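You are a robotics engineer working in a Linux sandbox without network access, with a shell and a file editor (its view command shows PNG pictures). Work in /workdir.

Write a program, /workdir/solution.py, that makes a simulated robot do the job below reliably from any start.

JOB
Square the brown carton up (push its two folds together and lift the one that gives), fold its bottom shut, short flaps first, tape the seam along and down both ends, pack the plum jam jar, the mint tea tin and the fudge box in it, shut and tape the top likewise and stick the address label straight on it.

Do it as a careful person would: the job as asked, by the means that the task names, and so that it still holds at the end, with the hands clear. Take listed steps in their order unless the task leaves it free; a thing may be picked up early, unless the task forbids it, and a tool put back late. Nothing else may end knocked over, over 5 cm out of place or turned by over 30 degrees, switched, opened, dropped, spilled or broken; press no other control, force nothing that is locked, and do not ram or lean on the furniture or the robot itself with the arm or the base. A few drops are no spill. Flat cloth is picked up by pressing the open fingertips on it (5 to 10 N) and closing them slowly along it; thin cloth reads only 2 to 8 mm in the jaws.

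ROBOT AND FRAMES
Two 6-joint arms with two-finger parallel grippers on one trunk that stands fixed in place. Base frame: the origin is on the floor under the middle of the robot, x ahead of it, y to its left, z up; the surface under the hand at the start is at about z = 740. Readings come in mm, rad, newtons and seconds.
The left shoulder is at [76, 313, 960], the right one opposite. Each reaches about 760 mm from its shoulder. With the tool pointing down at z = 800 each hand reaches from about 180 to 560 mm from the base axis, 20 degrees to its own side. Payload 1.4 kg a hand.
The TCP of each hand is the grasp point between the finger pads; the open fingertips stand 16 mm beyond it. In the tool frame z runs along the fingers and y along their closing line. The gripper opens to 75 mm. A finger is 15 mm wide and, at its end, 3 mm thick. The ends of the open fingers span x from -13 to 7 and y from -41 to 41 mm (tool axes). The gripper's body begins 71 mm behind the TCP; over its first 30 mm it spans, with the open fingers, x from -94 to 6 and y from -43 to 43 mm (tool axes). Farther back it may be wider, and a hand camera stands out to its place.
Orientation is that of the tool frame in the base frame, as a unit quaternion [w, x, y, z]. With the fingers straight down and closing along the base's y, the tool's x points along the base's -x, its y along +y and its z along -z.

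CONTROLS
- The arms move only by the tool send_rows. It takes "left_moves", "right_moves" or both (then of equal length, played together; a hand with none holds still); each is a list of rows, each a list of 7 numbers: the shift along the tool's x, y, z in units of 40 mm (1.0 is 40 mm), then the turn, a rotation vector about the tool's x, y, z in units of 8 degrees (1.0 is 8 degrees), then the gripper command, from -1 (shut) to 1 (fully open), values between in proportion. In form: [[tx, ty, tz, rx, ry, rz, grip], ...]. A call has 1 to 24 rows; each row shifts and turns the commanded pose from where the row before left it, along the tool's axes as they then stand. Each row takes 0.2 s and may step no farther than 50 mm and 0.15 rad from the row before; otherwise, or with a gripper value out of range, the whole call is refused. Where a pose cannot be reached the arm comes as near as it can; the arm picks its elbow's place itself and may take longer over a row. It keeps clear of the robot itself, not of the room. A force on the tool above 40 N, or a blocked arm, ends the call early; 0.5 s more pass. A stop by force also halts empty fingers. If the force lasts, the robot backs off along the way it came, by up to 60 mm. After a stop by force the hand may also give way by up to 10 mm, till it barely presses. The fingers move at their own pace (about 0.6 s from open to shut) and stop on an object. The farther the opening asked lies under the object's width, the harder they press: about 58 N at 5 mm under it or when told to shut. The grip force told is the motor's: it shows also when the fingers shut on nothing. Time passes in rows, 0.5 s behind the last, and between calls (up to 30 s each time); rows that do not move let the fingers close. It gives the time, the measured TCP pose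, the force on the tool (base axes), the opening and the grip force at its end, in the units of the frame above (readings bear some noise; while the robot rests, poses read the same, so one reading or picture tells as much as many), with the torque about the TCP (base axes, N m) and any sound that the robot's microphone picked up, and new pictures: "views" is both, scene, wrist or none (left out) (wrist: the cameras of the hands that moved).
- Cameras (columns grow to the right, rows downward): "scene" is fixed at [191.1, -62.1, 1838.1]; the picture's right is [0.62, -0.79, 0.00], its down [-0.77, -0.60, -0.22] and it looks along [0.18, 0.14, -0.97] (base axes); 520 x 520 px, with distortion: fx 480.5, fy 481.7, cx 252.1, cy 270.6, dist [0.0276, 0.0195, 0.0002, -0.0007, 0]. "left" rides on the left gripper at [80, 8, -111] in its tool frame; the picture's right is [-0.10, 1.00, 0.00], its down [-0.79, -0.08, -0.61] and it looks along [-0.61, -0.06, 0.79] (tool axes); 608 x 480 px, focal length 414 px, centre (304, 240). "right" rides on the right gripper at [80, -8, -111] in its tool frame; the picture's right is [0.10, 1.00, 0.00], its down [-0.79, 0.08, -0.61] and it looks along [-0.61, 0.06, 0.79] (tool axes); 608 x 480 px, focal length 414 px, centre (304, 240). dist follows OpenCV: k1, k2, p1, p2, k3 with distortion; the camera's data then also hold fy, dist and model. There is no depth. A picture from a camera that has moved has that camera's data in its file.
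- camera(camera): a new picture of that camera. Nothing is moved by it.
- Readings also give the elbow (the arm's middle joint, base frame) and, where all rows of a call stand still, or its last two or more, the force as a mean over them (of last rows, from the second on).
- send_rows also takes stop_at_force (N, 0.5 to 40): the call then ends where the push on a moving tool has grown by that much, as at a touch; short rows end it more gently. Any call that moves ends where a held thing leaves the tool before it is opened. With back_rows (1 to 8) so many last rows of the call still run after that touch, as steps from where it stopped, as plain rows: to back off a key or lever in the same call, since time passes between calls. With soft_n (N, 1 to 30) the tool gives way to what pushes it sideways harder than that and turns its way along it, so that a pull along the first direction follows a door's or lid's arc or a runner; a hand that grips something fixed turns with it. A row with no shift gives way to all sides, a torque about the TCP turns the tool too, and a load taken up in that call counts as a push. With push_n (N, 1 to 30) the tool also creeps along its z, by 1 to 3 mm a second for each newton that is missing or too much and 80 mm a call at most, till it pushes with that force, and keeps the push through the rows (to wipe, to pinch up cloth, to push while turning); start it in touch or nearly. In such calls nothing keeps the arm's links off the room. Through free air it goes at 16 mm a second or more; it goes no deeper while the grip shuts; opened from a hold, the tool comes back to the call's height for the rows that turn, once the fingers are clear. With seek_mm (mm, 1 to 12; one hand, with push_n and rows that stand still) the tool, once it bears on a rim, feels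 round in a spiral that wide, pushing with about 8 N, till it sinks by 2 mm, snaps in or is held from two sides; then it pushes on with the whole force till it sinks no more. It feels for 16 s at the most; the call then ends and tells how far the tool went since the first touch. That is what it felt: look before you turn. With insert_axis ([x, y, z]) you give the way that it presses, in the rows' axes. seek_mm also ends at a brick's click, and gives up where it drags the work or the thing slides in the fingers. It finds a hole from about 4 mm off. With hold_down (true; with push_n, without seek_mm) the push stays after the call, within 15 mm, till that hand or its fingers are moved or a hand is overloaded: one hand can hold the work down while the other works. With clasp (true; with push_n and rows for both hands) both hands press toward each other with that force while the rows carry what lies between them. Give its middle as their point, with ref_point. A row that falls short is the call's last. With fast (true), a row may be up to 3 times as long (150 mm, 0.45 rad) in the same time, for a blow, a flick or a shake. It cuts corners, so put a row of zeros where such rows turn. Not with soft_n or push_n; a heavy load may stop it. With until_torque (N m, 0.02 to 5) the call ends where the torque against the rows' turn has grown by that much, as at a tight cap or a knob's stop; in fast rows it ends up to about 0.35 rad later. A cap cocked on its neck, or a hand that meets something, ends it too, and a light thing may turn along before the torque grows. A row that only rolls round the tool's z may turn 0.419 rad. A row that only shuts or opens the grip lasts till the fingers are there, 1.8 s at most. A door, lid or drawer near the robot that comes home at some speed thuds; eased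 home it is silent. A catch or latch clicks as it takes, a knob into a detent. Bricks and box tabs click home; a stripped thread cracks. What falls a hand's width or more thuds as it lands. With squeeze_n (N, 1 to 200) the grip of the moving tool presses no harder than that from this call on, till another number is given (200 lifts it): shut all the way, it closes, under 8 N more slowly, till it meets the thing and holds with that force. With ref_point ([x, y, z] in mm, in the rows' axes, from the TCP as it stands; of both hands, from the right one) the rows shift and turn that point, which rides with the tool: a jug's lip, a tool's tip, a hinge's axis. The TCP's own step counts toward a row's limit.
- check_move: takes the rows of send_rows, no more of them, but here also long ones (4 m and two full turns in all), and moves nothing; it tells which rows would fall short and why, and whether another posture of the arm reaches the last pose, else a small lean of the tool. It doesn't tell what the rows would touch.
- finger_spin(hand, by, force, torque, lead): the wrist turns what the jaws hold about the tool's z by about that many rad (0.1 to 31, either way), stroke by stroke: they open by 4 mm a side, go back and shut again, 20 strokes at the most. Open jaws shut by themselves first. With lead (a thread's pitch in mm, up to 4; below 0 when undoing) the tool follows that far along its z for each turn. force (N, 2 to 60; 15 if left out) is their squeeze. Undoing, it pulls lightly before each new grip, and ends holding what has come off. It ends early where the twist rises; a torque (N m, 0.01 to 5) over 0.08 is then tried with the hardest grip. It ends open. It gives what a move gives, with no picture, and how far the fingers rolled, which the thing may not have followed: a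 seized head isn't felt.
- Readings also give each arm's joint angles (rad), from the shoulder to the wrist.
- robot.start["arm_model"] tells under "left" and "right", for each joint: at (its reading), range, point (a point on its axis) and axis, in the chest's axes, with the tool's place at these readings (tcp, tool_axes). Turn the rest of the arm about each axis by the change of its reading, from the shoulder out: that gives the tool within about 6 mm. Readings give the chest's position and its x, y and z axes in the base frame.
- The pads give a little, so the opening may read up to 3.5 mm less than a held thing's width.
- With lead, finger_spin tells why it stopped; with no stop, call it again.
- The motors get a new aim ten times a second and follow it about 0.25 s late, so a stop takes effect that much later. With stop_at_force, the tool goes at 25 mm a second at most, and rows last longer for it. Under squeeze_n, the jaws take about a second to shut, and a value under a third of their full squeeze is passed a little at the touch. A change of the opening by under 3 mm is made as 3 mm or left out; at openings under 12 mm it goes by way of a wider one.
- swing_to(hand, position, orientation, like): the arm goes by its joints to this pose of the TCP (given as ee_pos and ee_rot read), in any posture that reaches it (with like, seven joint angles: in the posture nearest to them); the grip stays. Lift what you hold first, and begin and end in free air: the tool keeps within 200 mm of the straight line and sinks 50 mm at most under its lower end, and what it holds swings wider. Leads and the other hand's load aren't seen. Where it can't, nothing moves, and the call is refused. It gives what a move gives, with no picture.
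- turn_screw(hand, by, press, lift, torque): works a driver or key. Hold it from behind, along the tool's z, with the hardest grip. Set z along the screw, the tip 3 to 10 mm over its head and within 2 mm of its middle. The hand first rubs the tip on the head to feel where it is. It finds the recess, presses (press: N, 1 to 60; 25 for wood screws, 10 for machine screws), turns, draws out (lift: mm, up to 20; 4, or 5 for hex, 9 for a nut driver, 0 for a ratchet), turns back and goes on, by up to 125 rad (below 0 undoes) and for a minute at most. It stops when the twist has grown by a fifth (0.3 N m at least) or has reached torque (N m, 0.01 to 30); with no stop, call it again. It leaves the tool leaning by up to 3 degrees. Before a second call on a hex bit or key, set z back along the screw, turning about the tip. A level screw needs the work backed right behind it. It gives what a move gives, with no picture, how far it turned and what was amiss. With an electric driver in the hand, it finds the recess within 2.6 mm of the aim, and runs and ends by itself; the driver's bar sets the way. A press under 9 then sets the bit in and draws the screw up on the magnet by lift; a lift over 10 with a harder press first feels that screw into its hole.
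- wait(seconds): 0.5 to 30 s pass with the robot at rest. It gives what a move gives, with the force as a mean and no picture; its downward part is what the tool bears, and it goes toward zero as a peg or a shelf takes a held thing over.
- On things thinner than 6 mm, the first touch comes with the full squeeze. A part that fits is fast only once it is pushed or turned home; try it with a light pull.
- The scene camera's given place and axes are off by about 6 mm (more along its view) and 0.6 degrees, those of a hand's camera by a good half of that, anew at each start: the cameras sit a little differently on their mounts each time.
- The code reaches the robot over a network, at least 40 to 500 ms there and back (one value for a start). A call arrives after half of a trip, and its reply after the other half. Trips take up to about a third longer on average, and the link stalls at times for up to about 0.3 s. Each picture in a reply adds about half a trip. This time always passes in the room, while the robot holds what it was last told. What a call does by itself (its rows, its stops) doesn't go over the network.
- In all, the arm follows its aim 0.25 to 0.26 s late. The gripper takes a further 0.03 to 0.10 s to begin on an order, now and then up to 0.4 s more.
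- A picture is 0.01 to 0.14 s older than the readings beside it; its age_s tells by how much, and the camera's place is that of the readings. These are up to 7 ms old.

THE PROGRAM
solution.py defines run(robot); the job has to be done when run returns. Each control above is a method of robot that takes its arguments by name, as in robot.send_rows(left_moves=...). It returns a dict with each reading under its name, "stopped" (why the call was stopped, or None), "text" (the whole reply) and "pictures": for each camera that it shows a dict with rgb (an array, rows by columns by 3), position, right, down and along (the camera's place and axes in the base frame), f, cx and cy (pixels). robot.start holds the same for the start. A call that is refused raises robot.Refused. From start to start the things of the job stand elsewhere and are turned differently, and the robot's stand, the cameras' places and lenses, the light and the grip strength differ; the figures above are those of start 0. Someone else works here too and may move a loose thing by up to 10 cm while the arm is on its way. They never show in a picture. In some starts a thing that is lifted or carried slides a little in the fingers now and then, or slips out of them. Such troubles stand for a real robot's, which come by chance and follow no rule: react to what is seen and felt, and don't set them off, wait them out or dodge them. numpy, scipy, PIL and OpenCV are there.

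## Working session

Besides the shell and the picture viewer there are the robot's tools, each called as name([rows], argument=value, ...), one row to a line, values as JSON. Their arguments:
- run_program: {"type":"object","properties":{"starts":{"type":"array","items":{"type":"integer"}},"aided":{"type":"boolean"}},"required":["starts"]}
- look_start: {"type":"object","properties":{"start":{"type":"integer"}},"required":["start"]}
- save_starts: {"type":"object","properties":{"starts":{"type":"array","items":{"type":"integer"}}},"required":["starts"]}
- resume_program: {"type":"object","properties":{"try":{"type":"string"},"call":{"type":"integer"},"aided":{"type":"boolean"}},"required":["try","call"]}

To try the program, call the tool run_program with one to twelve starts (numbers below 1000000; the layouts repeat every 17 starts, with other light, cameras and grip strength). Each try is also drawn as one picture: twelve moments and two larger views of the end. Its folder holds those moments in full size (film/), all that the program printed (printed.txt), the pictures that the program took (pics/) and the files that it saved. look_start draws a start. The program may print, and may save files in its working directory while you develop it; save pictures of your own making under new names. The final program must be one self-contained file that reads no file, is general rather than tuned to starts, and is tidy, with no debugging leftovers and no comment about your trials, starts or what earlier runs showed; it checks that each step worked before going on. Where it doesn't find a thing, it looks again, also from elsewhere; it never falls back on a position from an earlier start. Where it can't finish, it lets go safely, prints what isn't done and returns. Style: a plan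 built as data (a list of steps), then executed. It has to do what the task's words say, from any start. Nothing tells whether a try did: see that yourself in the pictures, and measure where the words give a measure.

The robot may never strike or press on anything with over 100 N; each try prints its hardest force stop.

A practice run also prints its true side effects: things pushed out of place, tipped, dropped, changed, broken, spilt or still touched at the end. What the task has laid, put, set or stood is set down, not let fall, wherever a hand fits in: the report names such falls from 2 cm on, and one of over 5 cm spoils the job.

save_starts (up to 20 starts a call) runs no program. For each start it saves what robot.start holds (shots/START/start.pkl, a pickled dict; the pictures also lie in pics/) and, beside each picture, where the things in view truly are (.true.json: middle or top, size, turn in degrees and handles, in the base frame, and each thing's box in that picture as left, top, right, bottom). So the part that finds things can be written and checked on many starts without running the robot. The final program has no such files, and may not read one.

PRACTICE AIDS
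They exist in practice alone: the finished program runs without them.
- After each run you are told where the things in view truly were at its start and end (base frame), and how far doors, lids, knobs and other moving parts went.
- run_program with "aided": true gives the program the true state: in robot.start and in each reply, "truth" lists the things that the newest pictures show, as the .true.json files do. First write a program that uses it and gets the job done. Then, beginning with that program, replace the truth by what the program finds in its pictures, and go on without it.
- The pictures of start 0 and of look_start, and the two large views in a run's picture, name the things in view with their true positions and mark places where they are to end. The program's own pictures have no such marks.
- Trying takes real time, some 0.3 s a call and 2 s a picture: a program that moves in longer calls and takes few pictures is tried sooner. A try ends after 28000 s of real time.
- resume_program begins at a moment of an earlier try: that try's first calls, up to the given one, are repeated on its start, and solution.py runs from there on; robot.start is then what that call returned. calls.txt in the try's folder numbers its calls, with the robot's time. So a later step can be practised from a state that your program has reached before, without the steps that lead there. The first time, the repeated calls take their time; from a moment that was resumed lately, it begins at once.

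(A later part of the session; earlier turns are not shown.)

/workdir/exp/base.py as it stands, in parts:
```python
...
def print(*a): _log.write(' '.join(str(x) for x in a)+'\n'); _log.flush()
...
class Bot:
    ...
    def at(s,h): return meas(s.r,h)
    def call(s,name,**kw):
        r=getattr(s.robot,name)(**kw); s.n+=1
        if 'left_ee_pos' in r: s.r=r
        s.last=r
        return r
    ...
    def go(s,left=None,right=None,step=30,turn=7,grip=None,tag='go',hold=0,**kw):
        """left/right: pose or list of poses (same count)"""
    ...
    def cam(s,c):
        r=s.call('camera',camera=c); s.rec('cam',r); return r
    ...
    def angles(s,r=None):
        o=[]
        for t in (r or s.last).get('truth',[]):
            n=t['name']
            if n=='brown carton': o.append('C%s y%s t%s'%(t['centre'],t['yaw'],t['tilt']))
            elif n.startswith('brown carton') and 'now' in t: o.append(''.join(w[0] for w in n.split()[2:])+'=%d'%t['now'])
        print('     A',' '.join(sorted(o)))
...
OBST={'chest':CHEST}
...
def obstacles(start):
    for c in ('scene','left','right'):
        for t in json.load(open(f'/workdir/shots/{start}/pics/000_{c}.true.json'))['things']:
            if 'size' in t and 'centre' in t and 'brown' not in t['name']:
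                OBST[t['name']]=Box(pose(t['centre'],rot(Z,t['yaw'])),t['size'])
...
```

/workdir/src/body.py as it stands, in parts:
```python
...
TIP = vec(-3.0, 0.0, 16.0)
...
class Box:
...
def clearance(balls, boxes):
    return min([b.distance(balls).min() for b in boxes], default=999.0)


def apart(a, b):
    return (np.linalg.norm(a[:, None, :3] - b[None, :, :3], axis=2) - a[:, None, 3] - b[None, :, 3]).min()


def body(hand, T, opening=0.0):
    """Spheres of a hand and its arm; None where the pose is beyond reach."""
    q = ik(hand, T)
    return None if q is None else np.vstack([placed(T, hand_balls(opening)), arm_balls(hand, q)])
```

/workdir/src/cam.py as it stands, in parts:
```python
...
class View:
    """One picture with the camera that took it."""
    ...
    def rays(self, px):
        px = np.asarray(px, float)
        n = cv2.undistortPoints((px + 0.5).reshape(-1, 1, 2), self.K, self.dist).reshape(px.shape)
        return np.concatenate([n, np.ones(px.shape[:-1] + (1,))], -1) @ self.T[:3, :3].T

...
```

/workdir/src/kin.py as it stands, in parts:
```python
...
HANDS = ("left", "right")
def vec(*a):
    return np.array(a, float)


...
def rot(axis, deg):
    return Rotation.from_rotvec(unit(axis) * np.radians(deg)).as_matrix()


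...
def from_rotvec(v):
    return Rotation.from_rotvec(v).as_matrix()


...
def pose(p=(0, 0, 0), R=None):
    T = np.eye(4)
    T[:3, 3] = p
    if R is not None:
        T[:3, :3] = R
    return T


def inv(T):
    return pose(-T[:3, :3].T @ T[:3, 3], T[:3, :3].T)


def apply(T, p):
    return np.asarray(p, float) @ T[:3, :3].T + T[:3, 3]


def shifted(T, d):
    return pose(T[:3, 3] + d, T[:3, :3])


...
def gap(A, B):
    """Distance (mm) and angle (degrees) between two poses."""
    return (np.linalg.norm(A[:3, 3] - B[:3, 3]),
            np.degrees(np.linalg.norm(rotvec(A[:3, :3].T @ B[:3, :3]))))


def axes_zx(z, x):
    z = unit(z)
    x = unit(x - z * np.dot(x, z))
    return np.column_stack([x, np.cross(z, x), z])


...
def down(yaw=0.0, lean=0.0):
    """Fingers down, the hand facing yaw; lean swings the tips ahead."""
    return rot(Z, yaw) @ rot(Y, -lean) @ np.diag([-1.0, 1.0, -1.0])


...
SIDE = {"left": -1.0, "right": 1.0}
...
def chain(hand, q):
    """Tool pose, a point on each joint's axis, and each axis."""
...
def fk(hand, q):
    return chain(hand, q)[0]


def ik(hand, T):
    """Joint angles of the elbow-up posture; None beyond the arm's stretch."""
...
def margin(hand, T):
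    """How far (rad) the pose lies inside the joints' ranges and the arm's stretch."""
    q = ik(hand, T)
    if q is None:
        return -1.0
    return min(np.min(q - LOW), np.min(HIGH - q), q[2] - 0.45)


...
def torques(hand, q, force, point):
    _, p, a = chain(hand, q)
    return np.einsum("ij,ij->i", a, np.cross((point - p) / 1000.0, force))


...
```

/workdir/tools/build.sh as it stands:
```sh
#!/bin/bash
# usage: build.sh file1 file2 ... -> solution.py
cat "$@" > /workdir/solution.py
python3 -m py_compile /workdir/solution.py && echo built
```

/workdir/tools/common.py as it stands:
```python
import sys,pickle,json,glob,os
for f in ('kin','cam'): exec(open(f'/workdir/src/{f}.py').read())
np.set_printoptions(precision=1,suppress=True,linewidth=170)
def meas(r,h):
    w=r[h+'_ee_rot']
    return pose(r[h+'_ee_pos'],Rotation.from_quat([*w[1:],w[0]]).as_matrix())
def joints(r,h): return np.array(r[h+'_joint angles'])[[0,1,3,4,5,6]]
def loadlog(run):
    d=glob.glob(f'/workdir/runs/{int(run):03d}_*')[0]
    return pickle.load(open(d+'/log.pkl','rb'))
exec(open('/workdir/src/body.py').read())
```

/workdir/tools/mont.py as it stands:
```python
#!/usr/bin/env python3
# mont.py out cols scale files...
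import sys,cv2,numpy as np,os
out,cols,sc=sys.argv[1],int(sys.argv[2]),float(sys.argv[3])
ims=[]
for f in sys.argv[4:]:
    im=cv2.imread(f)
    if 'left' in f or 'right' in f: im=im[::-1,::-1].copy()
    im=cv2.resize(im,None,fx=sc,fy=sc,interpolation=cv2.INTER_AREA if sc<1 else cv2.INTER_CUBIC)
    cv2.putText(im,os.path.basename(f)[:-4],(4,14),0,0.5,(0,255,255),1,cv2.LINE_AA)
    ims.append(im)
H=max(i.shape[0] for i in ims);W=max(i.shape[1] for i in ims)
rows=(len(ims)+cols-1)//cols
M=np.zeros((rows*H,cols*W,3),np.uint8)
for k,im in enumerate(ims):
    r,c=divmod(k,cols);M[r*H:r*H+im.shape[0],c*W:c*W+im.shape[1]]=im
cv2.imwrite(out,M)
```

```bash
cd /workdir; cat $(tools/last)/out.txt | tail -n +5; ls $(tools/last)/pics | grep png | tr '\n' ' '
```

```text
39 go l t101 p [ 390.9  161.5 1090.3] e [-1.2  0.2  0.1] [-0.7  0.2  0.7] F [-5.2  1.6 -5.2] w 0.0  
40 go r t105 p [313.5   2.7 922.1] e [0.4 1.1 6.2] [ 0.9 -0.3 -0.3] F [-1.4  0.2  3.6] w 59.8  
     A C[459.0, 28.0, 742.0] y-90.0 t0 bbf=0 btf=0 bw=91 fbf=1 lbf=0 ltf=0 lw=89 rbf=0 rtf=0 rw=89
41 go r t106 p [361.2  24.  896.5] e [-2.3 -3.   1. ] [ 0.  -0.  -0.2] F [-2.4 -2.6  2.8] w 59.8  
     A C[459.0, 28.0, 742.0] y-90.0 t0 bbf=0 btf=0 bw=91 fbf=1 lbf=0 ltf=0 lw=89 rbf=0 rtf=0 rw=89
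42 grip r t108 p [369.3  33.3 920.6] e [ 5.8  6.3 25.1] [ 3.  -3.5 -0.8] F [-0.1  0.2  2.3] w 2.7  
     A C[457.0, 30.0, 743.0] y-92.0 t1 bbf=-17 btf=0 bw=89 fbf=1 lbf=0 ltf=0 lw=90 rbf=0 rtf=0 rw=90
43 go r t109 p [381.6  25.4 976.8] e [ 2.1 -1.6  4.2] [ 0.1 -1.9 -0.7] F [ 0.  -0.4 -1.9] w 2.7  
     A C[405.0, 30.0, 782.0] y-88.0 t21 bbf=-12 btf=0 bw=91 fbf=1 lbf=0 ltf=0 lw=88 rbf=0 rtf=0 rw=88
     box [433.   29.5 854. ] [-0.4 21.1  1.8]
44 go r t111 p [ 394.5   22.5 1003. ] e [ 2.3 -4.5 -2. ] [-1.5 -2.2 -0.2] F [-0.2 -0.5 -1.8] w 2.5  
     A C[379.0, 31.0, 809.0] y-84.0 t33 bbf=-11 btf=0 bw=91 fbf=1 lbf=0 ltf=0 lw=88 rbf=0 rtf=0 rw=88
     box [420.5  31.  873. ] [ 0.2 32.9  6. ]
45 go r t112 p [ 426.4   20.8 1021.6] e [ 6.3 -6.2 13.3] [-0.7 -3.9 -0.9] F [-3.2 -1.9  0.2] w 2.5  
     A C[377.0, 32.0, 837.0] y-83.0 t44 bbf=-8 btf=0 bw=88 fbf=1 ftf=5 lbf=0 ltf=0 lw=92
     box [430.   33.5 892.5] [ 2.8 44.3 10.3]
46 go r t114 p [ 454.8   21.9 1029. ] e [19.6 -5.1 36.5] [ 0.3 -9.2 -1.3] F [-2.5 -2.6  3. ] w 2.7  
     A C[387.0, 21.0, 855.0] y-82.0 t53 bbf=-5 btf=0 bw=80 fbf=1 ftf=7 lbf=0 ltf=0 lw=99 rbf=0 rw=99
     box [445.5  31.5 903.5] [ 7.6 52.4 13. ]
47 go r t115 p [ 521.3   26.1 1019. ] e [35.2 -0.9 57.5] [  2.6 -14.4  -0.7] F [-4.9 -3.8  6.2] w 2.9  
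     A C[417.0, 21.0, 874.0] y-84.0 t68 bbf=1 btf=0 bw=80 fbf=1 lbf=0 ltf=0 lw=99 rbf=0 rtf=0 rw=99
     box [486.   34.  905.5] [ 7.9 67.7 13.2]
49 grip r t116 p [492.5  24.2 976.1] e [ 6.4 -2.8 14.6] [ 0.6 -2.7 -0.3] F [-0.5 -0.5  1.1] w 48.5  
     A C[337.0, 45.0, 866.0] y-95.0 t90 bbf=-2 btf=0 bw=92 fbf=1 lbf=0 ltf=0 lw=88 rbf=0 rtf=0 rw=88
     box [414.   35.5 866. ] [ 4.  89.9 -4. ]
50 go r t118 p [ 476.7  -22.3 1004.6] e [ 0.4  2.3 -3.2] [-0.4  0.  -0.4] F [2.7 1.5 0.2] w 48.5  
     A C[337.0, 45.0, 866.0] y-95.0 t90 bbf=-2 btf=0 bw=92 fbf=1 ftf=1 lbf=0 ltf=0 lw=88 rbf=0 rtf=0 rw=88
     box [414.   35.5 866. ] [ 4.  89.9 -4. ]
059_right.png 059_scene.png 060_right.png 061_scene.png 062_scene.png 063_scene.png 064_scene.png 065_scene.png 066_scene.png 067_left.png 068_scene.png 069_scene.png 
```

```bash
cd /workdir; cat > exp/e9.py <<'E'
RESUME=('014_start10',50)
S=pose((414,35.5,0),rot(Z,-5))
def sh(h,phi,off=0,r=55,lean=28):
    s=SIDE[h];a=np.radians(phi);o=3.5+3+off
    R=down(80*s,lean)
    return S@pose(vec(0,-s*(110-r*np.sin(a)+o*np.cos(a)),913+r*np.cos(a)+o*np.sin(a))-R@TIP,R)
def both(B,phis,off=0,**kw): 
    B.go(left=[sh('left',p,off) for p in phis],right=[sh('right',p,off) for p in phis],**kw);B.angles()
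def main(B):
    obstacles(10)
    B.go(right=shifted(B.cmd['right'],vec(0,-40,50)))
    B.go(left=shifted(sh('left',0,30),vec(0,0,80)),right=shifted(sh('right',0,30),vec(0,0,80)),grip=-1)
    both(B,[0],20,views='both')
    for phi,t in((90,1),(90,10),(115,1),(140,1),(140,10)):
        both(B,np.linspace(0,phi,7),step=12,views='scene');B.call('wait',seconds=t)
        both(B,np.linspace(phi,0,5),15,step=20,views='scene')
    B.call('wait',seconds=20);B.cam('scene');B.angles()
E
tools/b exp/e9.py
```

```text
built
```

resume_program(try="014_start10", call=50, aided=true)

```text
start 10: the program ran to its end; ended at 198 s after 20 calls; force stops 0; side effects: none; picture: runs/015_start10/film.png
truly, at the start (base frame, mm): brown carton middle [449.0, 54.0, 742.0], turned -93.0 degrees; plum jam jar middle [568.0, 406.0, 778.0], turned -66.0 degrees; brown carton inside top [404.0, 57.0, 818.0], turned -93.0 degrees; mint tea tin middle [611.0, 310.0, 779.0], turned -66.0 degrees; fudge box middle [513.0, 320.0, 764.0], turned -64.0 degrees; address label middle [485.0, -311.0, 815.0], turned -96.0 degrees; brown carton back bottom flap middle [352.0, -91.0, 751.0], turned to 0.0 degrees (shut 90.0, open 0.0); brown carton back wall middle [441.0, -95.0, 751.0], turned to 178.0 degrees (shut 90.0, open 0.0); brown carton front bottom flap middle [360.0, 59.0, 742.0], turned to 0.0 degrees (shut 90.0, open 0.0); brown carton left bottom flap middle [366.0, 94.0, 748.0], turned to 0.0 degrees (shut 90.0, open 0.0); brown carton left wall middle [451.0, 89.0, 748.0], turned to 2.0 degrees (shut 90.0, open 0.0); brown carton back top flap middle [530.0, -100.0, 751.0], turned to 0.0 degrees (shut 90.0, open 0.0); brown carton front top flap middle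 [538.0, 50.0, 742.0], turned to 0.0 degrees (shut 90.0, open 0.0); brown carton left top flap middle [536.0, 85.0, 748.0], turned to 0.0 degrees (shut 90.0, open 0.0); label feeder middle [511.0, -314.0, 777.0], turned -96.0 degrees
truly, at the end (base frame, mm): brown carton middle [336.0, 121.0, 866.0], turned -79.0 degrees; plum jam jar middle [568.0, 406.0, 778.0], turned -66.0 degrees; brown carton inside top [411.0, 135.0, 911.0], turned -79.0 degrees; mint tea tin middle [611.0, 310.0, 779.0], turned -66.0 degrees; fudge box middle [513.0, 320.0, 764.0], turned -64.0 degrees; address label middle [485.0, -311.0, 815.0], turned -96.0 degrees; brown carton left bottom flap middle [393.0, 226.0, 949.0], turned to 18.6 degrees (shut 90.0, open 0.0); brown carton back bottom flap middle [490.0, 136.0, 955.0], turned to -2.3 degrees (shut 90.0, open 0.0); brown carton front bottom flap middle [335.0, 121.0, 955.0], turned to -0.4 degrees (shut 90.0, open 0.0); brown carton right bottom flap middle [432.0, 20.0, 951.0], turned to 1.7 degrees (shut 90.0, open 0.0); brown carton back wall middle [489.0, 136.0, 866.0], turned to 95.3 degrees (shut 90.0, open 0.0); brown carton left wall middle [392.0, 238.0, 866.0], turned to 84.7 degrees (shut 90.0, open 0.0); brown carton right wall middle [433.0, 19.0, 866.0], turned to 84.7 degrees (shut 90.0, open 0.0); brown carton right top flap middle [433.0, 19.0, 782.0], turned to -0.0 degrees (shut 90.0, open 0.0); brown carton back top flap middle [488.0, 136.0, 778.0], turned to 1.4 degrees (shut 90.0, open 0.0); brown carton front top flap middle [335.0, 121.0, 778.0], turned to -0.5 degrees (shut 90.0, open 0.0)
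truly, parts that move: brown carton back bottom flap turns from 90 (shut) to 0 (open) degrees: 0 at the start, -17 to 1.9 on the way, -2.3 at the end; brown carton back wall turns from 90 (shut) to 0 (open) degrees: 178 at the start, 80.5 to 178 on the way, 95.3 at the end; brown carton front bottom flap turns from 90 (shut) to 0 (open) degrees: 0 at the start, -0.4 to 1.1 on the way, -0.4 at the end; brown carton left bottom flap turns from 90 (shut) to 0 (open) degrees: 0 at the start, 0 to 26.1 on the way, 18.6 at the end; brown carton left wall turns from 90 (shut) to 0 (open) degrees: 2 at the start, 2 to 99.5 on the way, 84.7 at the end; brown carton back top flap turns from 90 (shut) to 0 (open) degrees: 0 at the start, 0 to 1.5 on the way, 1.4 at the end; brown carton front top flap turns from 90 (shut) to 0 (open) degrees: 0 at the start, -0.5 to 1.4 on the way, -0.5 at the end; brown carton left top flap turns from 90 (shut) to 0 (open) degrees: 0 at the start, 0 to 0.1 on the way, 0.1 at the end
```

```bash
cd /workdir; cat $(tools/last)/out.txt | grep -v " go l" | tail -n +3; ls $(tools/last)/pics | grep png | tr '\n' ' '
```

```text
52 go r t120 p [ 417.2 -108.5 1060. ] e [18.6 11.8 -0.7] [ 3.9 -3.1  3.4] F [8.1 0.4 4.5] w 0.0  
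53 go r t122 p [419.6 -94.7 983.8] e [20.1 15.6  3.1] [ 3.8 -2.8  3.6] F [3.1 0.7 1.5] w 0.0  
     A C[337.0, 45.0, 866.0] y-95.0 t90 bbf=-2 btf=0 bw=92 fbf=1 lbf=0 ltf=0 lw=88 rbf=0 rtf=0 rw=88
54 go r t125 p [425.  -13.2 946. ] e [18.4 15.9 13.8] [ 3.2 -4.   3.1] F [-0.8 -1.4  0.6] w 0.0  
     A C[335.0, 118.0, 866.0] y-85.0 t90 bbf=-2 btf=0 bw=94 fbf=0 ftf=0 lbf=17 lw=85 rbf=0 rtf=0 rw=85
56 go r t129 p [419.  -87.8 980.6] e [19.1 17.5 -0.1] [ 3.1 -2.8  3.2] F [3.5 2.  0.8] w 0.0  
     A C[335.0, 118.0, 866.0] y-85.0 t90 bbf=-2 btf=0 bw=94 fbf=0 lbf=17 ltf=0 lw=85 rbf=0 rtf=0 rw=85
57 go r t133 p [423.6 -11.2 947.4] e [17.  17.9 15.2] [ 4.  -3.5  3.6] F [0.5 0.  3. ] w 0.0  
     A C[335.0, 118.0, 866.0] y-85.0 t90 bbf=-2 btf=0 bw=94 fbf=0 ftf=0 lbf=17 lw=85 rbf=0 rtf=0 rw=85
59 go r t146 p [420.3 -87.4 981.3] e [20.4 17.9  0.6] [ 3.1 -3.   3.1] F [4.9 1.2 1.7] w 0.0  
     A C[335.0, 118.0, 866.0] y-85.0 t90 bbf=-2 btf=0 bw=94 fbf=0 lbf=17 ltf=0 lw=85 rbf=0 rtf=0 rw=85
60 go r t149 p [426.5  -8.4 929.8] e [20.1 23.1 21.4] [ 4.7 -4.3  3.5] F [ 0.6 -0.2  3.7] w 0.0  
     A C[335.0, 124.0, 870.0] y-85.0 t90 bbf=-2 btf=0 bw=94 fbf=0 ftf=0 lbf=21 lw=85 rbf=3 rtf=0 rw=85
62 go r t153 p [418.4 -86.9 981.4] e [18.5 18.4  0.7] [ 2.9 -2.7  3.2] F [1.3 1.2 0.5] w 0.0  
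     A C[335.0, 122.0, 866.0] y-84.0 t90 bbf=-2 btf=0 bw=94 fbf=0 ftf=0 lbf=18 lw=85 rbf=1 rtf=0 rw=85
63 go r t157 p [423.  -22.5 901.3] e [17.7 21.2 13.5] [ 3.5 -3.   3.1] F [ 1.3 -0.6  1.2] w 0.0  
     A C[336.0, 130.0, 866.0] y-84.0 t90 bbf=-2 btf=1 bw=94 fbf=0 ftf=0 lbf=26 lw=85 rbf=4 rtf=0 rw=85
65 go r t161 p [419.9 -88.2 980.7] e [20.  17.1 -0. ] [ 3.1 -3.   3.1] F [3.7 3.  2.1] w 0.0  
     A C[336.0, 120.0, 866.0] y-80.0 t90 bbf=-2 btf=1 bw=94 fbf=0 ftf=0 lbf=18 lw=85 rbf=1 rtf=0 rw=85
66 go r t164 p [427.4 -15.2 906.9] e [22.1 28.5 19.1] [ 5.2 -4.   3.4] F [3.7 0.7 4.4] w 0.0  
     A C[336.0, 125.0, 866.0] y-80.0 t90 bbf=-2 btf=1 bw=95 fbf=0 ftf=0 lbf=24 lw=84 rbf=5 rtf=0 rw=84
68 go r t177 p [421.4 -87.4 980.7] e [21.5 17.9 -0. ] [ 3.1 -3.   3.1] F [4.5 2.8 0.7] w 0.0  
     A C[336.0, 121.0, 866.0] y-79.0 t90 bbf=-2 btf=1 bw=95 fbf=0 ftf=0 lbf=18 lw=84 rbf=1 rtf=0 rw=84
     A C[336.0, 121.0, 866.0] y-79.0 t90 bbf=-2 btf=1 bw=95 fbf=0 ftf=0 lbf=18 lw=84 rbf=1 rtf=0 rw=84
072_scene.png 075_left.png 075_right.png 075_scene.png 076_scene.png 078_scene.png 079_scene.png 082_scene.png 083_scene.png 085_scene.png 086_scene.png 088_scene.png 089_scene.png 092_scene.png 095_scene.png 
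```

```bash
cd /workdir; cat $(tools/last)/out.txt | head -8; P=$(tools/last)/pics; tools/mont.py pics/m.png 3 0.7 $P/072_scene.png $P/075_scene.png $P/076_scene.png
```

```text
51 go r t119 p [ 475.   -62.6 1050.6] e [-1.3  2.  -7.2] [-0.7  0.7 -0.4] F [-2.  -0.2 -2.8] w 48.5  
  !! margin left -0.058 [ 0.2  0.4  1.   1.6  1.1 -1.3]
52 go l t120 p [ 409.6  178.1 1072.5] e [-16.3 -13.5  11.8] [-0.6 -0.8  4.5] F [-2.7 -0.2 -1.9] w 0.0  
52 go r t120 p [ 417.2 -108.5 1060. ] e [18.6 11.8 -0.7] [ 3.9 -3.1  3.4] F [8.1 0.4 4.5] w 0.0  
53 go l t122 p [415.5 167.6 989.7] e [ -9.5 -14.    9. ] [-0.7 -0.1  4.3] F [ 6.9 -0.1  2.5] w 0.0  
53 go r t122 p [419.6 -94.7 983.8] e [20.1 15.6  3.1] [ 3.8 -2.8  3.6] F [3.1 0.7 1.5] w 0.0  
     A C[337.0, 45.0, 866.0] y-95.0 t90 bbf=-2 btf=0 bw=92 fbf=1 lbf=0 ltf=0 lw=88 rbf=0 rtf=0 rw=88
54 go l t125 p [413.5  89.2 949.6] e [ -4.4 -11.2  17.4] [-0.4 -1.4  4.4] F [0.7 0.8 1.9] w 0.0  
```

View /workdir/pics/m.png

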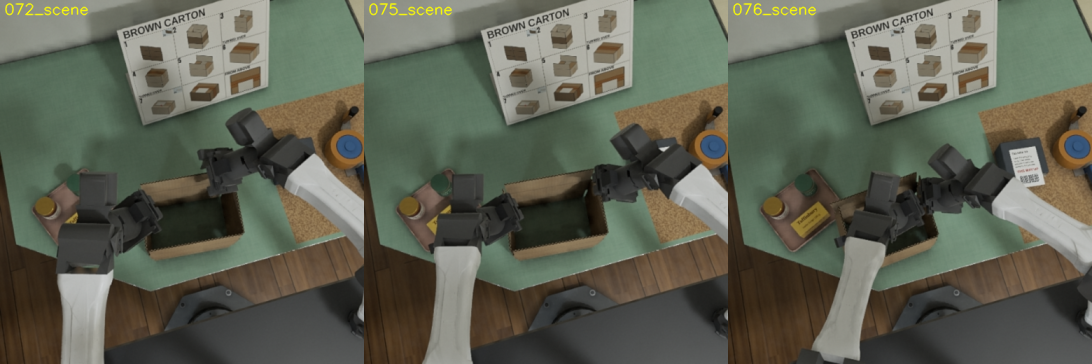

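```bash
cd /workdir; cat > tools/dry <<'E'
#!/usr/bin/env python3
# dry run of solution.py against a robot that goes where it is told; prints the warnings
import os,sys,pickle,numpy as np
os.makedirs('/tmp/dry',exist_ok=True); os.chdir('/tmp/dry')
g={}; exec(open('/workdir/solution.py').read(),g)
from scipy.spatial.transform import Rotation
class Fake:
    class Refused(Exception): pass
    def __init__(s):
        R=g['RESUME']
        if R:
            L=[e for e in pickle.load(open(f'/workdir/runs/{R[0]}/log.pkl','rb')) if e['n']<=R[1]]
            s.start=dict([e for e in L if 'left_ee_pos' in e['r']][-1]['r'])
            s.start['truth']=[e for e in L if e['r'].get('truth')][-1]['r']['truth']
        else: s.start=pickle.load(open(f'/workdir/shots/{sys.argv[1]}/start.pkl','rb'))
    def __getattr__(s,n):
        def f(**kw):
            r=dict(s.start); r['stopped']=None
            for h,T in g['B'].cmd.items():
                q=Rotation.from_matrix(T[:3,:3]).as_quat(); r[h+'_ee_pos']=T[:3,3]; r[h+'_ee_rot']=[q[3],*q[:3]]
            return r
        return f
g['run'](Fake())
L=open('out.txt').read().split('\n')
for i,l in enumerate(L):
    if '!!' in l or l.startswith('#'): print(l,'<-',next((x[:8] for x in L[i:] if x[:1].isdigit()),''))
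E
chmod +x tools/dry; cat > tools/b <<'E'
#!/bin/bash
cd /workdir; f=$1; tools/build.sh src/kin.py src/cam.py src/body.py exp/base.py $f >/dev/null; tools/dry $2
E
sed -i 's/shifted(sh(.left.,0,30),vec(0,0,80)),right=shifted(sh(.right.,0,30),vec(0,0,80))/shifted(sh("left",0,35,lean=45),vec(0,0,45)),right=shifted(sh("right",0,35,lean=45),vec(0,0,45))/; s/down(80\*s,lean)/down(70*s,lean)/; s/both(B,\[0\],20/both(B,[0],22/' exp/e9.py; tools/b exp/e9.py
```

```text
(no output)
```

resume_program(try="014_start10", call=50, aided=true)

```text
start 10: the program ran to its end; ended at 198 s after 20 calls; force stops 0; side effects: none; picture: runs/016_start10/film.png
truly, at the start (base frame, mm): brown carton middle [449.0, 54.0, 742.0], turned -93.0 degrees; plum jam jar middle [568.0, 406.0, 778.0], turned -66.0 degrees; brown carton inside top [404.0, 57.0, 818.0], turned -93.0 degrees; mint tea tin middle [611.0, 310.0, 779.0], turned -66.0 degrees; fudge box middle [513.0, 320.0, 764.0], turned -64.0 degrees; address label middle [485.0, -311.0, 815.0], turned -96.0 degrees; brown carton back bottom flap middle [352.0, -91.0, 751.0], turned to 0.0 degrees (shut 90.0, open 0.0); brown carton back wall middle [441.0, -95.0, 751.0], turned to 178.0 degrees (shut 90.0, open 0.0); brown carton front bottom flap middle [360.0, 59.0, 742.0], turned to 0.0 degrees (shut 90.0, open 0.0); brown carton left bottom flap middle [366.0, 94.0, 748.0], turned to 0.0 degrees (shut 90.0, open 0.0); brown carton left wall middle [451.0, 89.0, 748.0], turned to 2.0 degrees (shut 90.0, open 0.0); brown carton back top flap middle [530.0, -100.0, 751.0], turned to 0.0 degrees (shut 90.0, open 0.0); brown carton front top flap middle [538.0, 50.0, 742.0], turned to 0.0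 degrees (shut 90.0, open 0.0); brown carton left top flap middle [536.0, 85.0, 748.0], turned to 0.0 degrees (shut 90.0, open 0.0); label feeder middle [511.0, -314.0, 777.0], turned -96.0 degrees
truly, at the end (base frame, mm): brown carton middle [357.0, 129.0, 866.0], turned -94.0 degrees; plum jam jar middle [568.0, 406.0, 778.0], turned -66.0 degrees; brown carton inside top [434.0, 124.0, 911.0], turned -94.0 degrees; mint tea tin middle [611.0, 310.0, 779.0], turned -66.0 degrees; fudge box middle [513.0, 320.0, 764.0], turned -64.0 degrees; address label middle [485.0, -311.0, 815.0], turned -96.0 degrees; brown carton left bottom flap middle [437.0, 204.0, 942.0], turned to 41.0 degrees (shut 90.0, open 0.0); brown carton front bottom flap middle [356.0, 129.0, 955.0], turned to -1.4 degrees (shut 90.0, open 0.0); brown carton back bottom flap middle [510.0, 105.0, 955.0], turned to -2.4 degrees (shut 90.0, open 0.0); brown carton right bottom flap middle [426.0, 12.0, 951.0], turned to 9.8 degrees (shut 90.0, open 0.0); brown carton left wall middle [441.0, 229.0, 866.0], turned to 84.9 degrees (shut 90.0, open 0.0); brown carton back wall middle [509.0, 105.0, 866.0], turned to 95.1 degrees (shut 90.0, open 0.0); brown carton right wall middle [425.0, 6.0, 866.0], turned to 84.9 degrees (shut 90.0, open 0.0); brown carton left top flap middle [441.0, 229.0, 782.0], turned to 0.1 degrees (shut 90.0, open 0.0); brown carton front top flap middle [357.0, 129.0, 778.0], turned to 0.2 degrees (shut 90.0, open 0.0); brown carton right top flap middle [425.0, 6.0, 782.0], turned to -0.1 degrees (shut 90.0, open 0.0)
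truly, parts that move: brown carton back bottom flap turns from 90 (shut) to 0 (open) degrees: 0 at the start, -2.4 to 0 on the way, -2.4 at the end; brown carton back wall turns from 90 (shut) to 0 (open) degrees: 178 at the start, 92 to 178 on the way, 95.1 at the end; brown carton front bottom flap turns from 90 (shut) to 0 (open) degrees: 0 at the start, -3.1 to 1.1 on the way, -1.4 at the end; brown carton left bottom flap turns from 90 (shut) to 0 (open) degrees: 0 at the start, 0 to 75.8 on the way, 41 at the end; brown carton left wall turns from 90 (shut) to 0 (open) degrees: 2 at the start, 2 to 88 on the way, 84.9 at the end; brown carton back top flap turns from 90 (shut) to 0 (open) degrees: 0 at the start, 0 to 1.4 on the way, 1.1 at the end; brown carton front top flap turns from 90 (shut) to 0 (open) degrees: 0 at the start, -0.2 to 1.4 on the way, 0.2 at the end; brown carton left top flap turns from 90 (shut) to 0 (open) degrees: 0 at the start, 0 to 0.1 on the way, 0.1 at the end
```

```bash
cd /workdir; cat $(tools/last)/out.txt | cut -c1-125 | sed 's/ btf=[-0-9]*//; s/ [lrf]tf=[-0-9]*//g' | tail -n +2 | awk '/ A /||NR<12||/ go r/'
```

```text
52 go l t121 p [ 423.7  200.  1022.9] e [-0.   0.6  0.7] [ 0.6  0.1 -0.1] F [ 0.4 -0.9  1. ] w 0.0  
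52 go r t121 p [ 394.2 -125.3 1022.9] e [-0.9  2.3  0.7] [0.  0.5 0.8] F [5.1 0.1 2.8] w 0.0  
53 go l t122 p [421.3 184.6 979.8] e [-2.1  1.3 -0.9] [-0.4  0.3 -0.4] F [-3.1  1.5 -2. ] w 0.0  
53 go r t122 p [ 396.2 -113.2  983.3] e [-1.4 -1.5  2.6] [ 0.5 -0.4  0.1] F [-6.3 -2.9 -3.7] w 0.0  
     A C[337.0, 45.0, 866.0] y-95.0 t90 bbf=-2 bw=92 fbf=1 lbf=0 lw=88 rbf=0 rw=88
54 go l t126 p [427.1 121.9 946.9] e [10.9 21.8 14.7] [ 2.9 -2.9  2.2] F [1.7 6.  6.7] w 0.0  
54 go r t126 p [401.5 -62.  942.1] e [ -3.4 -33.5   9.9] [-5.5  0.5 -2.6] F [ 0.6 -7.2  6.8] w 0.0  
     A C[347.0, 56.0, 866.0] y-95.0 t90 bbf=-2 bw=94 fbf=-3 lbf=60 lw=85 rbf=24 rw=85
56 go l t130 p [426.4 174.5 977.4] e [ 3.6 -1.8 -3.3] [ 0.5 -0.2  0.1] F [ 3.4 -0.6  1.3] w 0.0  
56 go r t130 p [ 398.  -103.8  980. ] e [-0.2  0.9 -0.7] [-0.3  0.1 -0.2] F [2.2 1.1 1. ] w 0.0  
     A C[344.0, 62.0, 866.0] y-95.0 t90 bbf=-2 bw=94 fbf=-1 lbf=31 lw=85 rbf=9 rw=85
57 go r t133 p [405.5 -49.  942.9] e [  0.6 -20.5  10.7] [-2.7 -0.2 -1.6] F [-1.8 -6.7  4.9] w 0.0  
     A C[355.0, 68.0, 866.0] y-94.0 t90 bbf=-2 bw=93 fbf=-1 lbf=75 lw=87 rbf=20 rw=87
59 go r t146 p [ 399.7 -102.8  980.3] e [ 1.5  1.9 -0.4] [-0.2 -0.  -0.1] F [6.  2.6 3. ] w 0.0  
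     A C[351.0, 74.0, 866.0] y-95.0 t90 bbf=-2 bw=93 fbf=-1 lbf=43 lw=86 rbf=9 rw=86
60 go r t150 p [409.8 -27.8 924.7] e [ 5.1  3.1 16.3] [ 1.4 -1.9  0.1] F [-0.6 -0.3  4. ] w 0.0  
     A C[361.0, 106.0, 866.0] y-95.0 t90 bbf=-2 bw=95 fbf=-1 lbf=43 lw=84 rbf=15 rw=84
62 go r t154 p [ 398.7 -101.9  980.6] e [ 0.5  2.8 -0.1] [-0.4  0.1 -0.2] F [3.7 3.6 1.5] w 0.0  
     A C[361.0, 123.0, 866.0] y-97.0 t90 bbf=-2 bw=94 fbf=-1 lbf=41 lw=85 rbf=9 rw=85
63 go r t157 p [406.3 -35.6 898.8] e [ 2.7  7.5 11. ] [ 1.9 -1.2  0.2] F [-0.4  0.9  1.7] w 0.0  
     A C[357.0, 127.0, 866.0] y-95.0 t90 bbf=-2 bw=95 fbf=-1 lbf=41 lw=84 rbf=10 rw=84
65 go r t161 p [ 400.  -103.7  980.4] e [ 1.8  1.  -0.3] [-0.2 -0.2 -0.2] F [4.7 2.1 2.1] w 0.0  
     A C[357.0, 129.0, 866.0] y-94.0 t90 bbf=-2 bw=95 fbf=-1 lbf=41 lw=84 rbf=9 rw=84
66 go r t164 p [402.5 -41.7 894.4] e [-1.1  1.4  6.6] [ 0.2 -0.4 -0.2] F [0.6 0.7 1.6] w 0.0  
     A C[357.0, 129.0, 866.0] y-94.0 t90 bbf=-2 bw=95 fbf=-1 lbf=41 lw=84 rbf=9 rw=84
68 go r t178 p [ 401.3 -102.8  980.8] e [3.1 1.9 0.1] [-0.2 -0.2 -0.2] F [4.4 1.6 2.1] w 0.0  
     A C[357.0, 129.0, 866.0] y-94.0 t90 bbf=-2 bw=95 fbf=-1 lbf=41 lw=84 rbf=9 rw=84
     A C[357.0, 129.0, 866.0] y-94.0 t90 bbf=-2 bw=95 fbf=-1 lbf=41 lw=84 rbf=9 rw=84
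```

```bash
cd /workdir; cat >> exp/base.py <<'E'
def jpath(h,A,T,n=8):
    a,b=ik(h,A),ik(h,T)
    return [fk(h,a+(b-a)*s) for s in np.linspace(0,1,n+1)[1:]]
E
cat > exp/c1.py <<'E'
import json,sys
def main(B):
    obstacles(ST)
    OBST['leaflet']=Box(pose((800,0,900)),(380,900,330))
    OBST['table']=Box(pose((500,0,740)),(2000,2000,200))
    rng=np.random.default_rng(1)
    for h in HANDS:
        s=SIDE[h]; home=B.cmd[h]; other=body(HANDS[h=='left'],B.cmd[HANDS[h=='left']],75)
        tg=[vec(700,0,850),vec(700,-s*100,820),vec(490,-250,790),vec(400,0,745),vec(450,400,760) if h=='left' else vec(380,-420,750)]
        n=0
        while n<26:
            t=tg[n%5]+rng.normal(0,25,3)
            c=vec(rng.uniform(150,520),-s*rng.uniform(-60,520),rng.uniform(930,1200))
            d=t-c
            if not 250<np.linalg.norm(d)<560: continue
            C=axes_zx(d,-Z+0.3*vec(-1,0,0))@rot(Z,rng.uniform(-75,75))
            R=C@rot(Y,22)
            T=pose(c-R@vec(80,0,-111),R)
            if margin(h,T)<0.1: continue
            P=jpath(h,B.cmd[h],T)
            bs=[body(h,p,75) for p in P]
            if min(clearance(b,OBST.values()) for b in bs)<12 or min(apart(b,other) for b in bs)<40: continue
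            B.go(**{h:P},step=45,turn=8,hold=2,views='wrist'); n+=1
        B.go(**{h:jpath(h,B.cmd[h],home)},step=45,turn=8)
ST=4
E
tools/b exp/c1.py 4
```

```text
(no output)
```

run_program(starts=[4], aided=true)

```text
start 4: the program ran to its end; ended at 250 s after 59 calls; force stops 0; side effects: none; picture: runs/017_start4/film.png
truly, at the start (base frame, mm): brown carton middle [400.0, 92.0, 742.0], turned -92.0 degrees; plum jam jar middle [444.0, 467.0, 778.0], turned -49.0 degrees; brown carton inside top [356.0, 94.0, 818.0], turned -92.0 degrees; mint tea tin middle [513.0, 389.0, 779.0], turned -49.0 degrees; fudge box middle [416.0, 370.0, 764.0], turned -47.0 degrees; address label middle [465.0, -257.0, 815.0], turned -78.0 degrees; blue tape gun middle [351.0, -447.0, 769.0], turned -2.0 degrees; label feeder middle [490.0, -251.0, 777.0], turned -78.0 degrees; brown carton right bottom flap middle [308.0, -90.0, 744.0], turned to -0.0 degrees (shut 90.0, open 0.0); brown carton right wall middle [393.0, -93.0, 744.0], turned to 2.0 degrees (shut 90.0, open 0.0); gift tray middle [450.0, 400.0, 746.0], turned -49.0 degrees; brown carton back bottom flap middle [306.0, -54.0, 751.0], turned to 0.0 degrees (shut 90.0, open 0.0); brown carton back wall middle [395.0, -58.0, 751.0], turned to 178.0 degrees (shut 90.0, open 0.0); brown carton right top flap middle [478.0, -96.0, 744.0], turned to -0.0 degrees (shut 90.0, open 0.0); brown carton back top flap middle [483.0, -61.0, 751.0], turned to 0.0 degrees (shut 90.0, open 0.0)
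truly, at the end (base frame, mm): plum jam jar middle [444.0, 467.0, 778.0], turned -49.0 degrees; brown carton inside top [356.0, 94.0, 818.0], turned -92.0 degrees; mint tea tin middle [513.0, 389.0, 779.0], turned -49.0 degrees; fudge box middle [416.0, 370.0, 764.0], turned -47.0 degrees; address label middle [465.0, -257.0, 815.0], turned -78.0 degrees; blue tape gun middle [351.0, -447.0, 769.0], turned -2.0 degrees; label feeder middle [490.0, -251.0, 777.0], turned -78.0 degrees; brown carton right bottom flap middle [308.0, -90.0, 744.0], turned to -0.0 degrees (shut 90.0, open 0.0); brown carton right wall middle [393.0, -93.0, 744.0], turned to 2.0 degrees (shut 90.0, open 0.0); gift tray middle [450.0, 400.0, 746.0], turned -49.0 degrees; brown carton back bottom flap middle [306.0, -54.0, 751.0], turned to 0.0 degrees (shut 90.0, open 0.0); brown carton back wall middle [395.0, -58.0, 751.0], turned to 178.0 degrees (shut 90.0, open 0.0); brown carton right top flap middle [478.0, -96.0, 744.0], turned to -0.0 degrees (shut 90.0, open 0.0); brown carton back top flap middle [483.0, -61.0, 751.0], turned to 0.0 degrees (shut 90.0, open 0.0)
truly, parts that move: brown carton right bottom flap turns from 90 (shut) to 0 (open) degrees: -0 at the start, -0 to -0 on the way, -0 at the end; brown carton right wall turns from 90 (shut) to 0 (open) degrees: 2 at the start, 2 to 2 on the way, 2 at the end; brown carton back bottom flap turns from 90 (shut) to 0 (open) degrees: 0 at the start, 0 to 0 on the way, 0 at the end; brown carton back wall turns from 90 (shut) to 0 (open) degrees: 178 at the start, 178 to 178 on the way, 178 at the end; brown carton right top flap turns from 90 (shut) to 0 (open) degrees: -0 at the start, -0 to -0 on the way, -0 at the end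; brown carton back top flap turns from 90 (shut) to 0 (open) degrees: 0 at the start, 0 to 0 on the way, 0 at the end; brown carton left top flap turns from 90 (shut) to 0 (open) degrees: 0 at the start, 0 to 0 on the way, 0 at the end; brown carton front top flap turns from 90 (shut) to 0 (open) degrees: 0 at the start, 0 to 0 on the way, 0 at the end
```

```bash
cd /workdir; grep -c . $(tools/last)/out.txt; grep "stopped\|!!" $(tools/last)/out.txt | head -3; tools/mont.py pics/m.png 8 0.27 $(ls $(tools/last)/pics/*.png | awk 'NR>3 && NR%2==0' | head -24)
```

```text
59
```

View /workdir/pics/m.png

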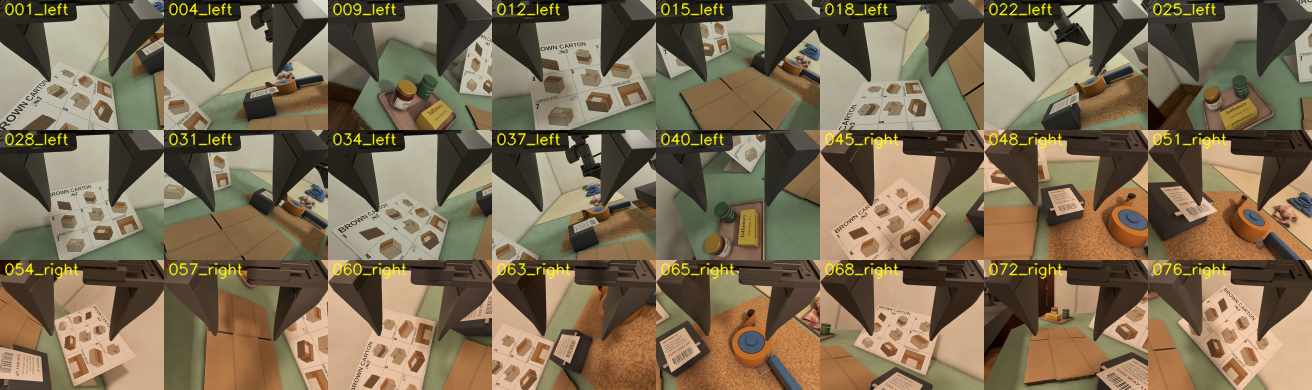

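```bash
cd /workdir; cat > tools/ba.py <<'E'
exec(open('/workdir/tools/common.py').read())
from scipy.sparse import lil_matrix
def shots(run):
    out=[]
    for e in loadlog(run):
        for c,p in e['r'].get('pictures',{}).items():
            if c in HANDS and 'left_ee_pos' in e['r']: out.append(dict(h=c,v=View(p),q=joints(e['r'],c),T=meas(e['r'],c),r=e['r'],n=e['n'],cmd=e['cmd'][c]))
    return out
def tracks(S):
    sift=cv2.SIFT_create(contrastThreshold=0.02); F=[]
    for s in S:
        g=cv2.cvtColor(s['v'].rgb,cv2.COLOR_RGB2GRAY)
        k,d=sift.detectAndCompute(g,None); d=np.sqrt(d/d.sum(1,keepdims=True))
        F.append((np.array([p.pt for p in k])-0.25,d))
    par={}
    def find(a):
        while par.setdefault(a,a)!=a: a=par[a]
        return a
    bf=cv2.BFMatcher()
    for i in range(len(S)):
        for j in range(i):
            m=np.array([(a.queryIdx,a.trainIdx) for a,b in bf.knnMatch(F[i][1],F[j][1],k=2) if a.distance<0.78*b.distance]).reshape(-1,2)
            if len(m)<12: continue
            a,b=F[i][0][m[:,0]],F[j][0][m[:,1]]
            ra,rb=S[i]['v'].rays(a),S[j]['v'].rays(b); base=S[j]['v'].T[:3,3]-S[i]['v'].T[:3,3]
            n=np.cross(ra,base); n/=np.linalg.norm(n,axis=1)[:,None]
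            ok=(np.abs((n*rb).sum(1))<0.15)&(np.linalg.norm(a-b,axis=1)>4)
            if ok.sum()<12: continue
            E,inl=cv2.findEssentialMat(a[ok],b[ok],S[i]['v'].K,cv2.RANSAC,0.999,0.8)
            if inl is None or inl.sum()<14: continue
            for u,w in m[ok][inl.ravel()>0]: par[find((i,u))]=find((j,w))
    G={}
    for a in list(par): G.setdefault(find(a),[]).append(a)
    T=[g for g in G.values() if len(g)>=3 and len({i for i,_ in g})==len(g)]
    return np.array([(k,i,*F[i][0][u]) for k,g in enumerate(T) for i,u in g])
def triang(C,obs,S):
    k,i=obs[:,0].astype(int),obs[:,1].astype(int); K=S[0]['v'].K
    n=np.column_stack([(obs[:,2:]+0.5-K[:2,2])/K[0,0],np.ones(len(k))])
    d=np.einsum('nij,nj->ni',C[i,:3,:3],n); d/=np.linalg.norm(d,axis=1)[:,None]; o=C[i,:3,3]
    M=np.eye(3)-d[:,:,None]*d[:,None,:]
    A=np.zeros((k.max()+1,3,3));b=np.zeros((k.max()+1,3))
    np.add.at(A,k,M);np.add.at(b,k,np.einsum('nij,nj->ni',M,o))
    P=np.linalg.solve(A+1e-9*np.eye(3),b[...,None])[...,0]
    c=np.einsum('nji,nj->ni',C[i,:3,:3],P[k]-o)
    return P,(c[:,:2]/np.maximum(c[:,2:],50)-n[:,:2])*K[0,0]
E
cat > /tmp/a.py <<'E'
exec(open('/workdir/tools/ba.py').read())
S=shots(17); t=time.time(); obs=tracks(S); print(len(S),obs.shape,time.time()-t); print(np.bincount(obs[:,1].astype(int)))
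pickle.dump(obs,open('/tmp/obs17.pkl','wb'))
for h in HANDS:
    M=np.array([inv(s['T'])@s['v'].T for s in S if s['h']==h]); print(h,np.round(M.mean(0),4).tolist(),M[:,:3,3].std(0))
    print(np.max([gap(fk(h,s['q']),s['T']) for s in S if s['h']==h],0))
P,e=triang(np.array([s['v'].T for s in S]),obs,S); print(np.median(np.abs(e)))
E
python3 /tmp/a.py
```

```text
52 (11651, 4) 19.546411514282227
[  84  113  157   72   47   88  100  282  131   31   77   82  244   40   29   53   95   97  166   20   87   93  200  108   29  105  135   47  957  377  769   96  103
  183   40 1149  128  110  803   79 1084  130  101  636   42  552  119  203  455   35  518  170]
left [[-0.0976, -0.7874, -0.6087, 80.8359], [0.9952, -0.077, -0.06, 8.1557], [0.0003, -0.6117, 0.7911, -110.2753], [0.0, 0.0, 0.0, 1.0]] [0.5 0.5 0.3]
[1.1 0.2]
right [[0.0967, -0.7873, -0.609, 80.0874], [0.9953, 0.0764, 0.0592, -7.8592], [-0.0001, -0.6118, 0.791, -109.6888], [0.0, 0.0, 0.0, 1.0]] [0.5 0.6 0.3]
[0.9 0.2]
6.669848823597526
```

```bash
cd /workdir; cat >> tools/ba.py <<'E'
def grav(h,q):
    T,p,a=chain(h,q); F=lambda m:vec(0,0,-9.81*m)
    t=torques(h,q,F(0.7),apply(T,vec(-35,0,-85)))
    t[:5]+=torques(h,q,F(0.35),p[4])[:5]; t[:4]+=torques(h,q,F(0.4),p[3])[:4]*[1,1,1,0]
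    t[:3]+=torques(h,q,F(0.6),(p[2]+p[3])/2)[:3]; t[:2]+=torques(h,q,F(1.0),(p[1]+p[2]*2)/3)[:2]
    return t
def cams(S,dq,mount):
    return np.array([fk(s['h'],s['q']+d)@inv(fk(s['h'],s['q']))@s['v'].T@mount[s['h']] for s,d in zip(S,dq)])
def mnt(x): return pose(x[:3],from_rotvec(np.radians(x[3:])))
E
cat > /tmp/a.py <<'E'
exec(open('/workdir/tools/ba.py').read())
np.set_printoptions(precision=2)
S=shots(17); obs=pickle.load(open('/tmp/obs17.pkl','rb'))
# thin out
k=obs[:,0].astype(int); cnt=np.bincount(obs[:,1].astype(int)); rng=np.random.default_rng(0)
w=np.zeros(k.max()+1); np.maximum.at(w,k,70/cnt[obs[:,1].astype(int)]); keep=rng.random(len(w))<w
def sub(obs,keep):
    o=obs[keep[obs[:,0].astype(int)]].copy(); o[:,0]=np.unique(o[:,0],return_inverse=True)[1]; return o
obs=sub(obs,keep); print(len(obs))
H=np.array([s['h']=='right' for s in S]).astype(int)
G=np.array([grav(s['h'],s['q']) for s in S]); print('grav range',G.min(0),G.max(0))
def fit(make,x,sig,obs,fs):
    f=lambda x:np.r_[triang(make(x),obs,S)[1].ravel(),0.3*x/sig]
    r=least_squares(f,x,loss='cauchy',f_scale=fs,x_scale=sig,max_nfev=15); e=triang(make(r.x),obs,S)[1]
    return r.x,np.linalg.norm(e,axis=1)
def m1(x):
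    x=x.reshape(2,-1); return cams(S,np.radians(x[H,:6]),{h:mnt(x[i,6:12]) for i,h in enumerate(HANDS)})
s1=np.r_[[2]*6,[2]*3,[.3]*3]
x,e=fit(m1,np.zeros(24),np.tile(s1,2),obs,4); print('offsets',np.median(e)); print(x.reshape(2,-1))
def m2(x):
    x=x.reshape(2,-1); return cams(S,np.radians(x[H,:6]+x[H,12:18]*G+x[H,18:24]*np.tanh(G/0.05)),{h:mnt(x[i,6:12]) for i,h in enumerate(HANDS)})
s2=np.r_[s1,[.2,.2,.2,1,1,1],[.5]*6]
x,e=fit(m2,np.c_[x.reshape(2,-1),np.zeros((2,12))].ravel(),np.tile(s2,2),obs,2); print('grav',np.median(e)); print(x.reshape(8,-1))
bad=np.zeros(int(obs[:,0].max())+1); np.maximum.at(bad,obs[:,0].astype(int),e); obs=sub(obs,bad<8)
pickle.dump((x,obs),open('/tmp/fit17.pkl','wb'))
print([round(float(np.median(e2)),1) for e2 in [np.linalg.norm(triang(m2(x),obs,S)[1],axis=1)[obs[:,1]==i] for i in range(len(S))]])
E
time python3 /tmp/a.py
```

```text
5071
grav range [ 0.    1.59  3.95 -0.17 -0.38 -0.05] [0.   9.42 5.38 1.12 0.44 0.05]
offsets 1.099689570674085
[[  3.3   -0.23   0.32  -3.84   2.75  -0.27   4.8   -1.59   4.28  -0.07  -1.8    2.45]
 [ -1.66   0.35   0.54   2.14   2.     9.74 -20.42   0.81  -3.24  -0.05   5.39  -7.19]]
grav 0.8569266591119512
[[  3.37   0.78   0.15  -4.22   2.73  -1.54]
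 [  0.62   1.08   2.77   0.04  -0.87   1.57]
 [  0.    -0.03  -0.01  -0.19  -0.52 -55.48]
 [  0.     0.05   0.01  -0.11  -0.14   3.68]
 [ -1.87   0.19   0.74   1.91   1.95   1.8 ]
 [ -3.57  -1.26  -2.94  -0.12   0.64  -0.88]
 [ -0.     0.    -0.02   0.09  -0.05   2.94]
 [ -0.     0.01   0.05   0.21   0.12   0.06]]
[1.1, 0.6, 0.6, 0.9, 1.0, 1.5, 0.8, 0.8, 0.5, 0.7, 0.9, 0.7, 0.7, 0.6, 1.2, 1.2, 0.7, 1.1, 0.5, 1.0, 1.8, 0.8, 1.1, 0.5, 1.1, 0.9, 0.6, 2.6, 1.0, 0.9, 0.6, 0.8, 1.5, 1.4, 1.2, 0.6, 1.4, 1.0, 0.5, 1.0, 0.5, 0.7, 1.0, 0.6, 1.7, 0.7, 0.8, 1.7, 1.0, 0.6, 0.6, 1.2]
real	0m5.831s
user	0m8.532s
sys	0m0.100s
```

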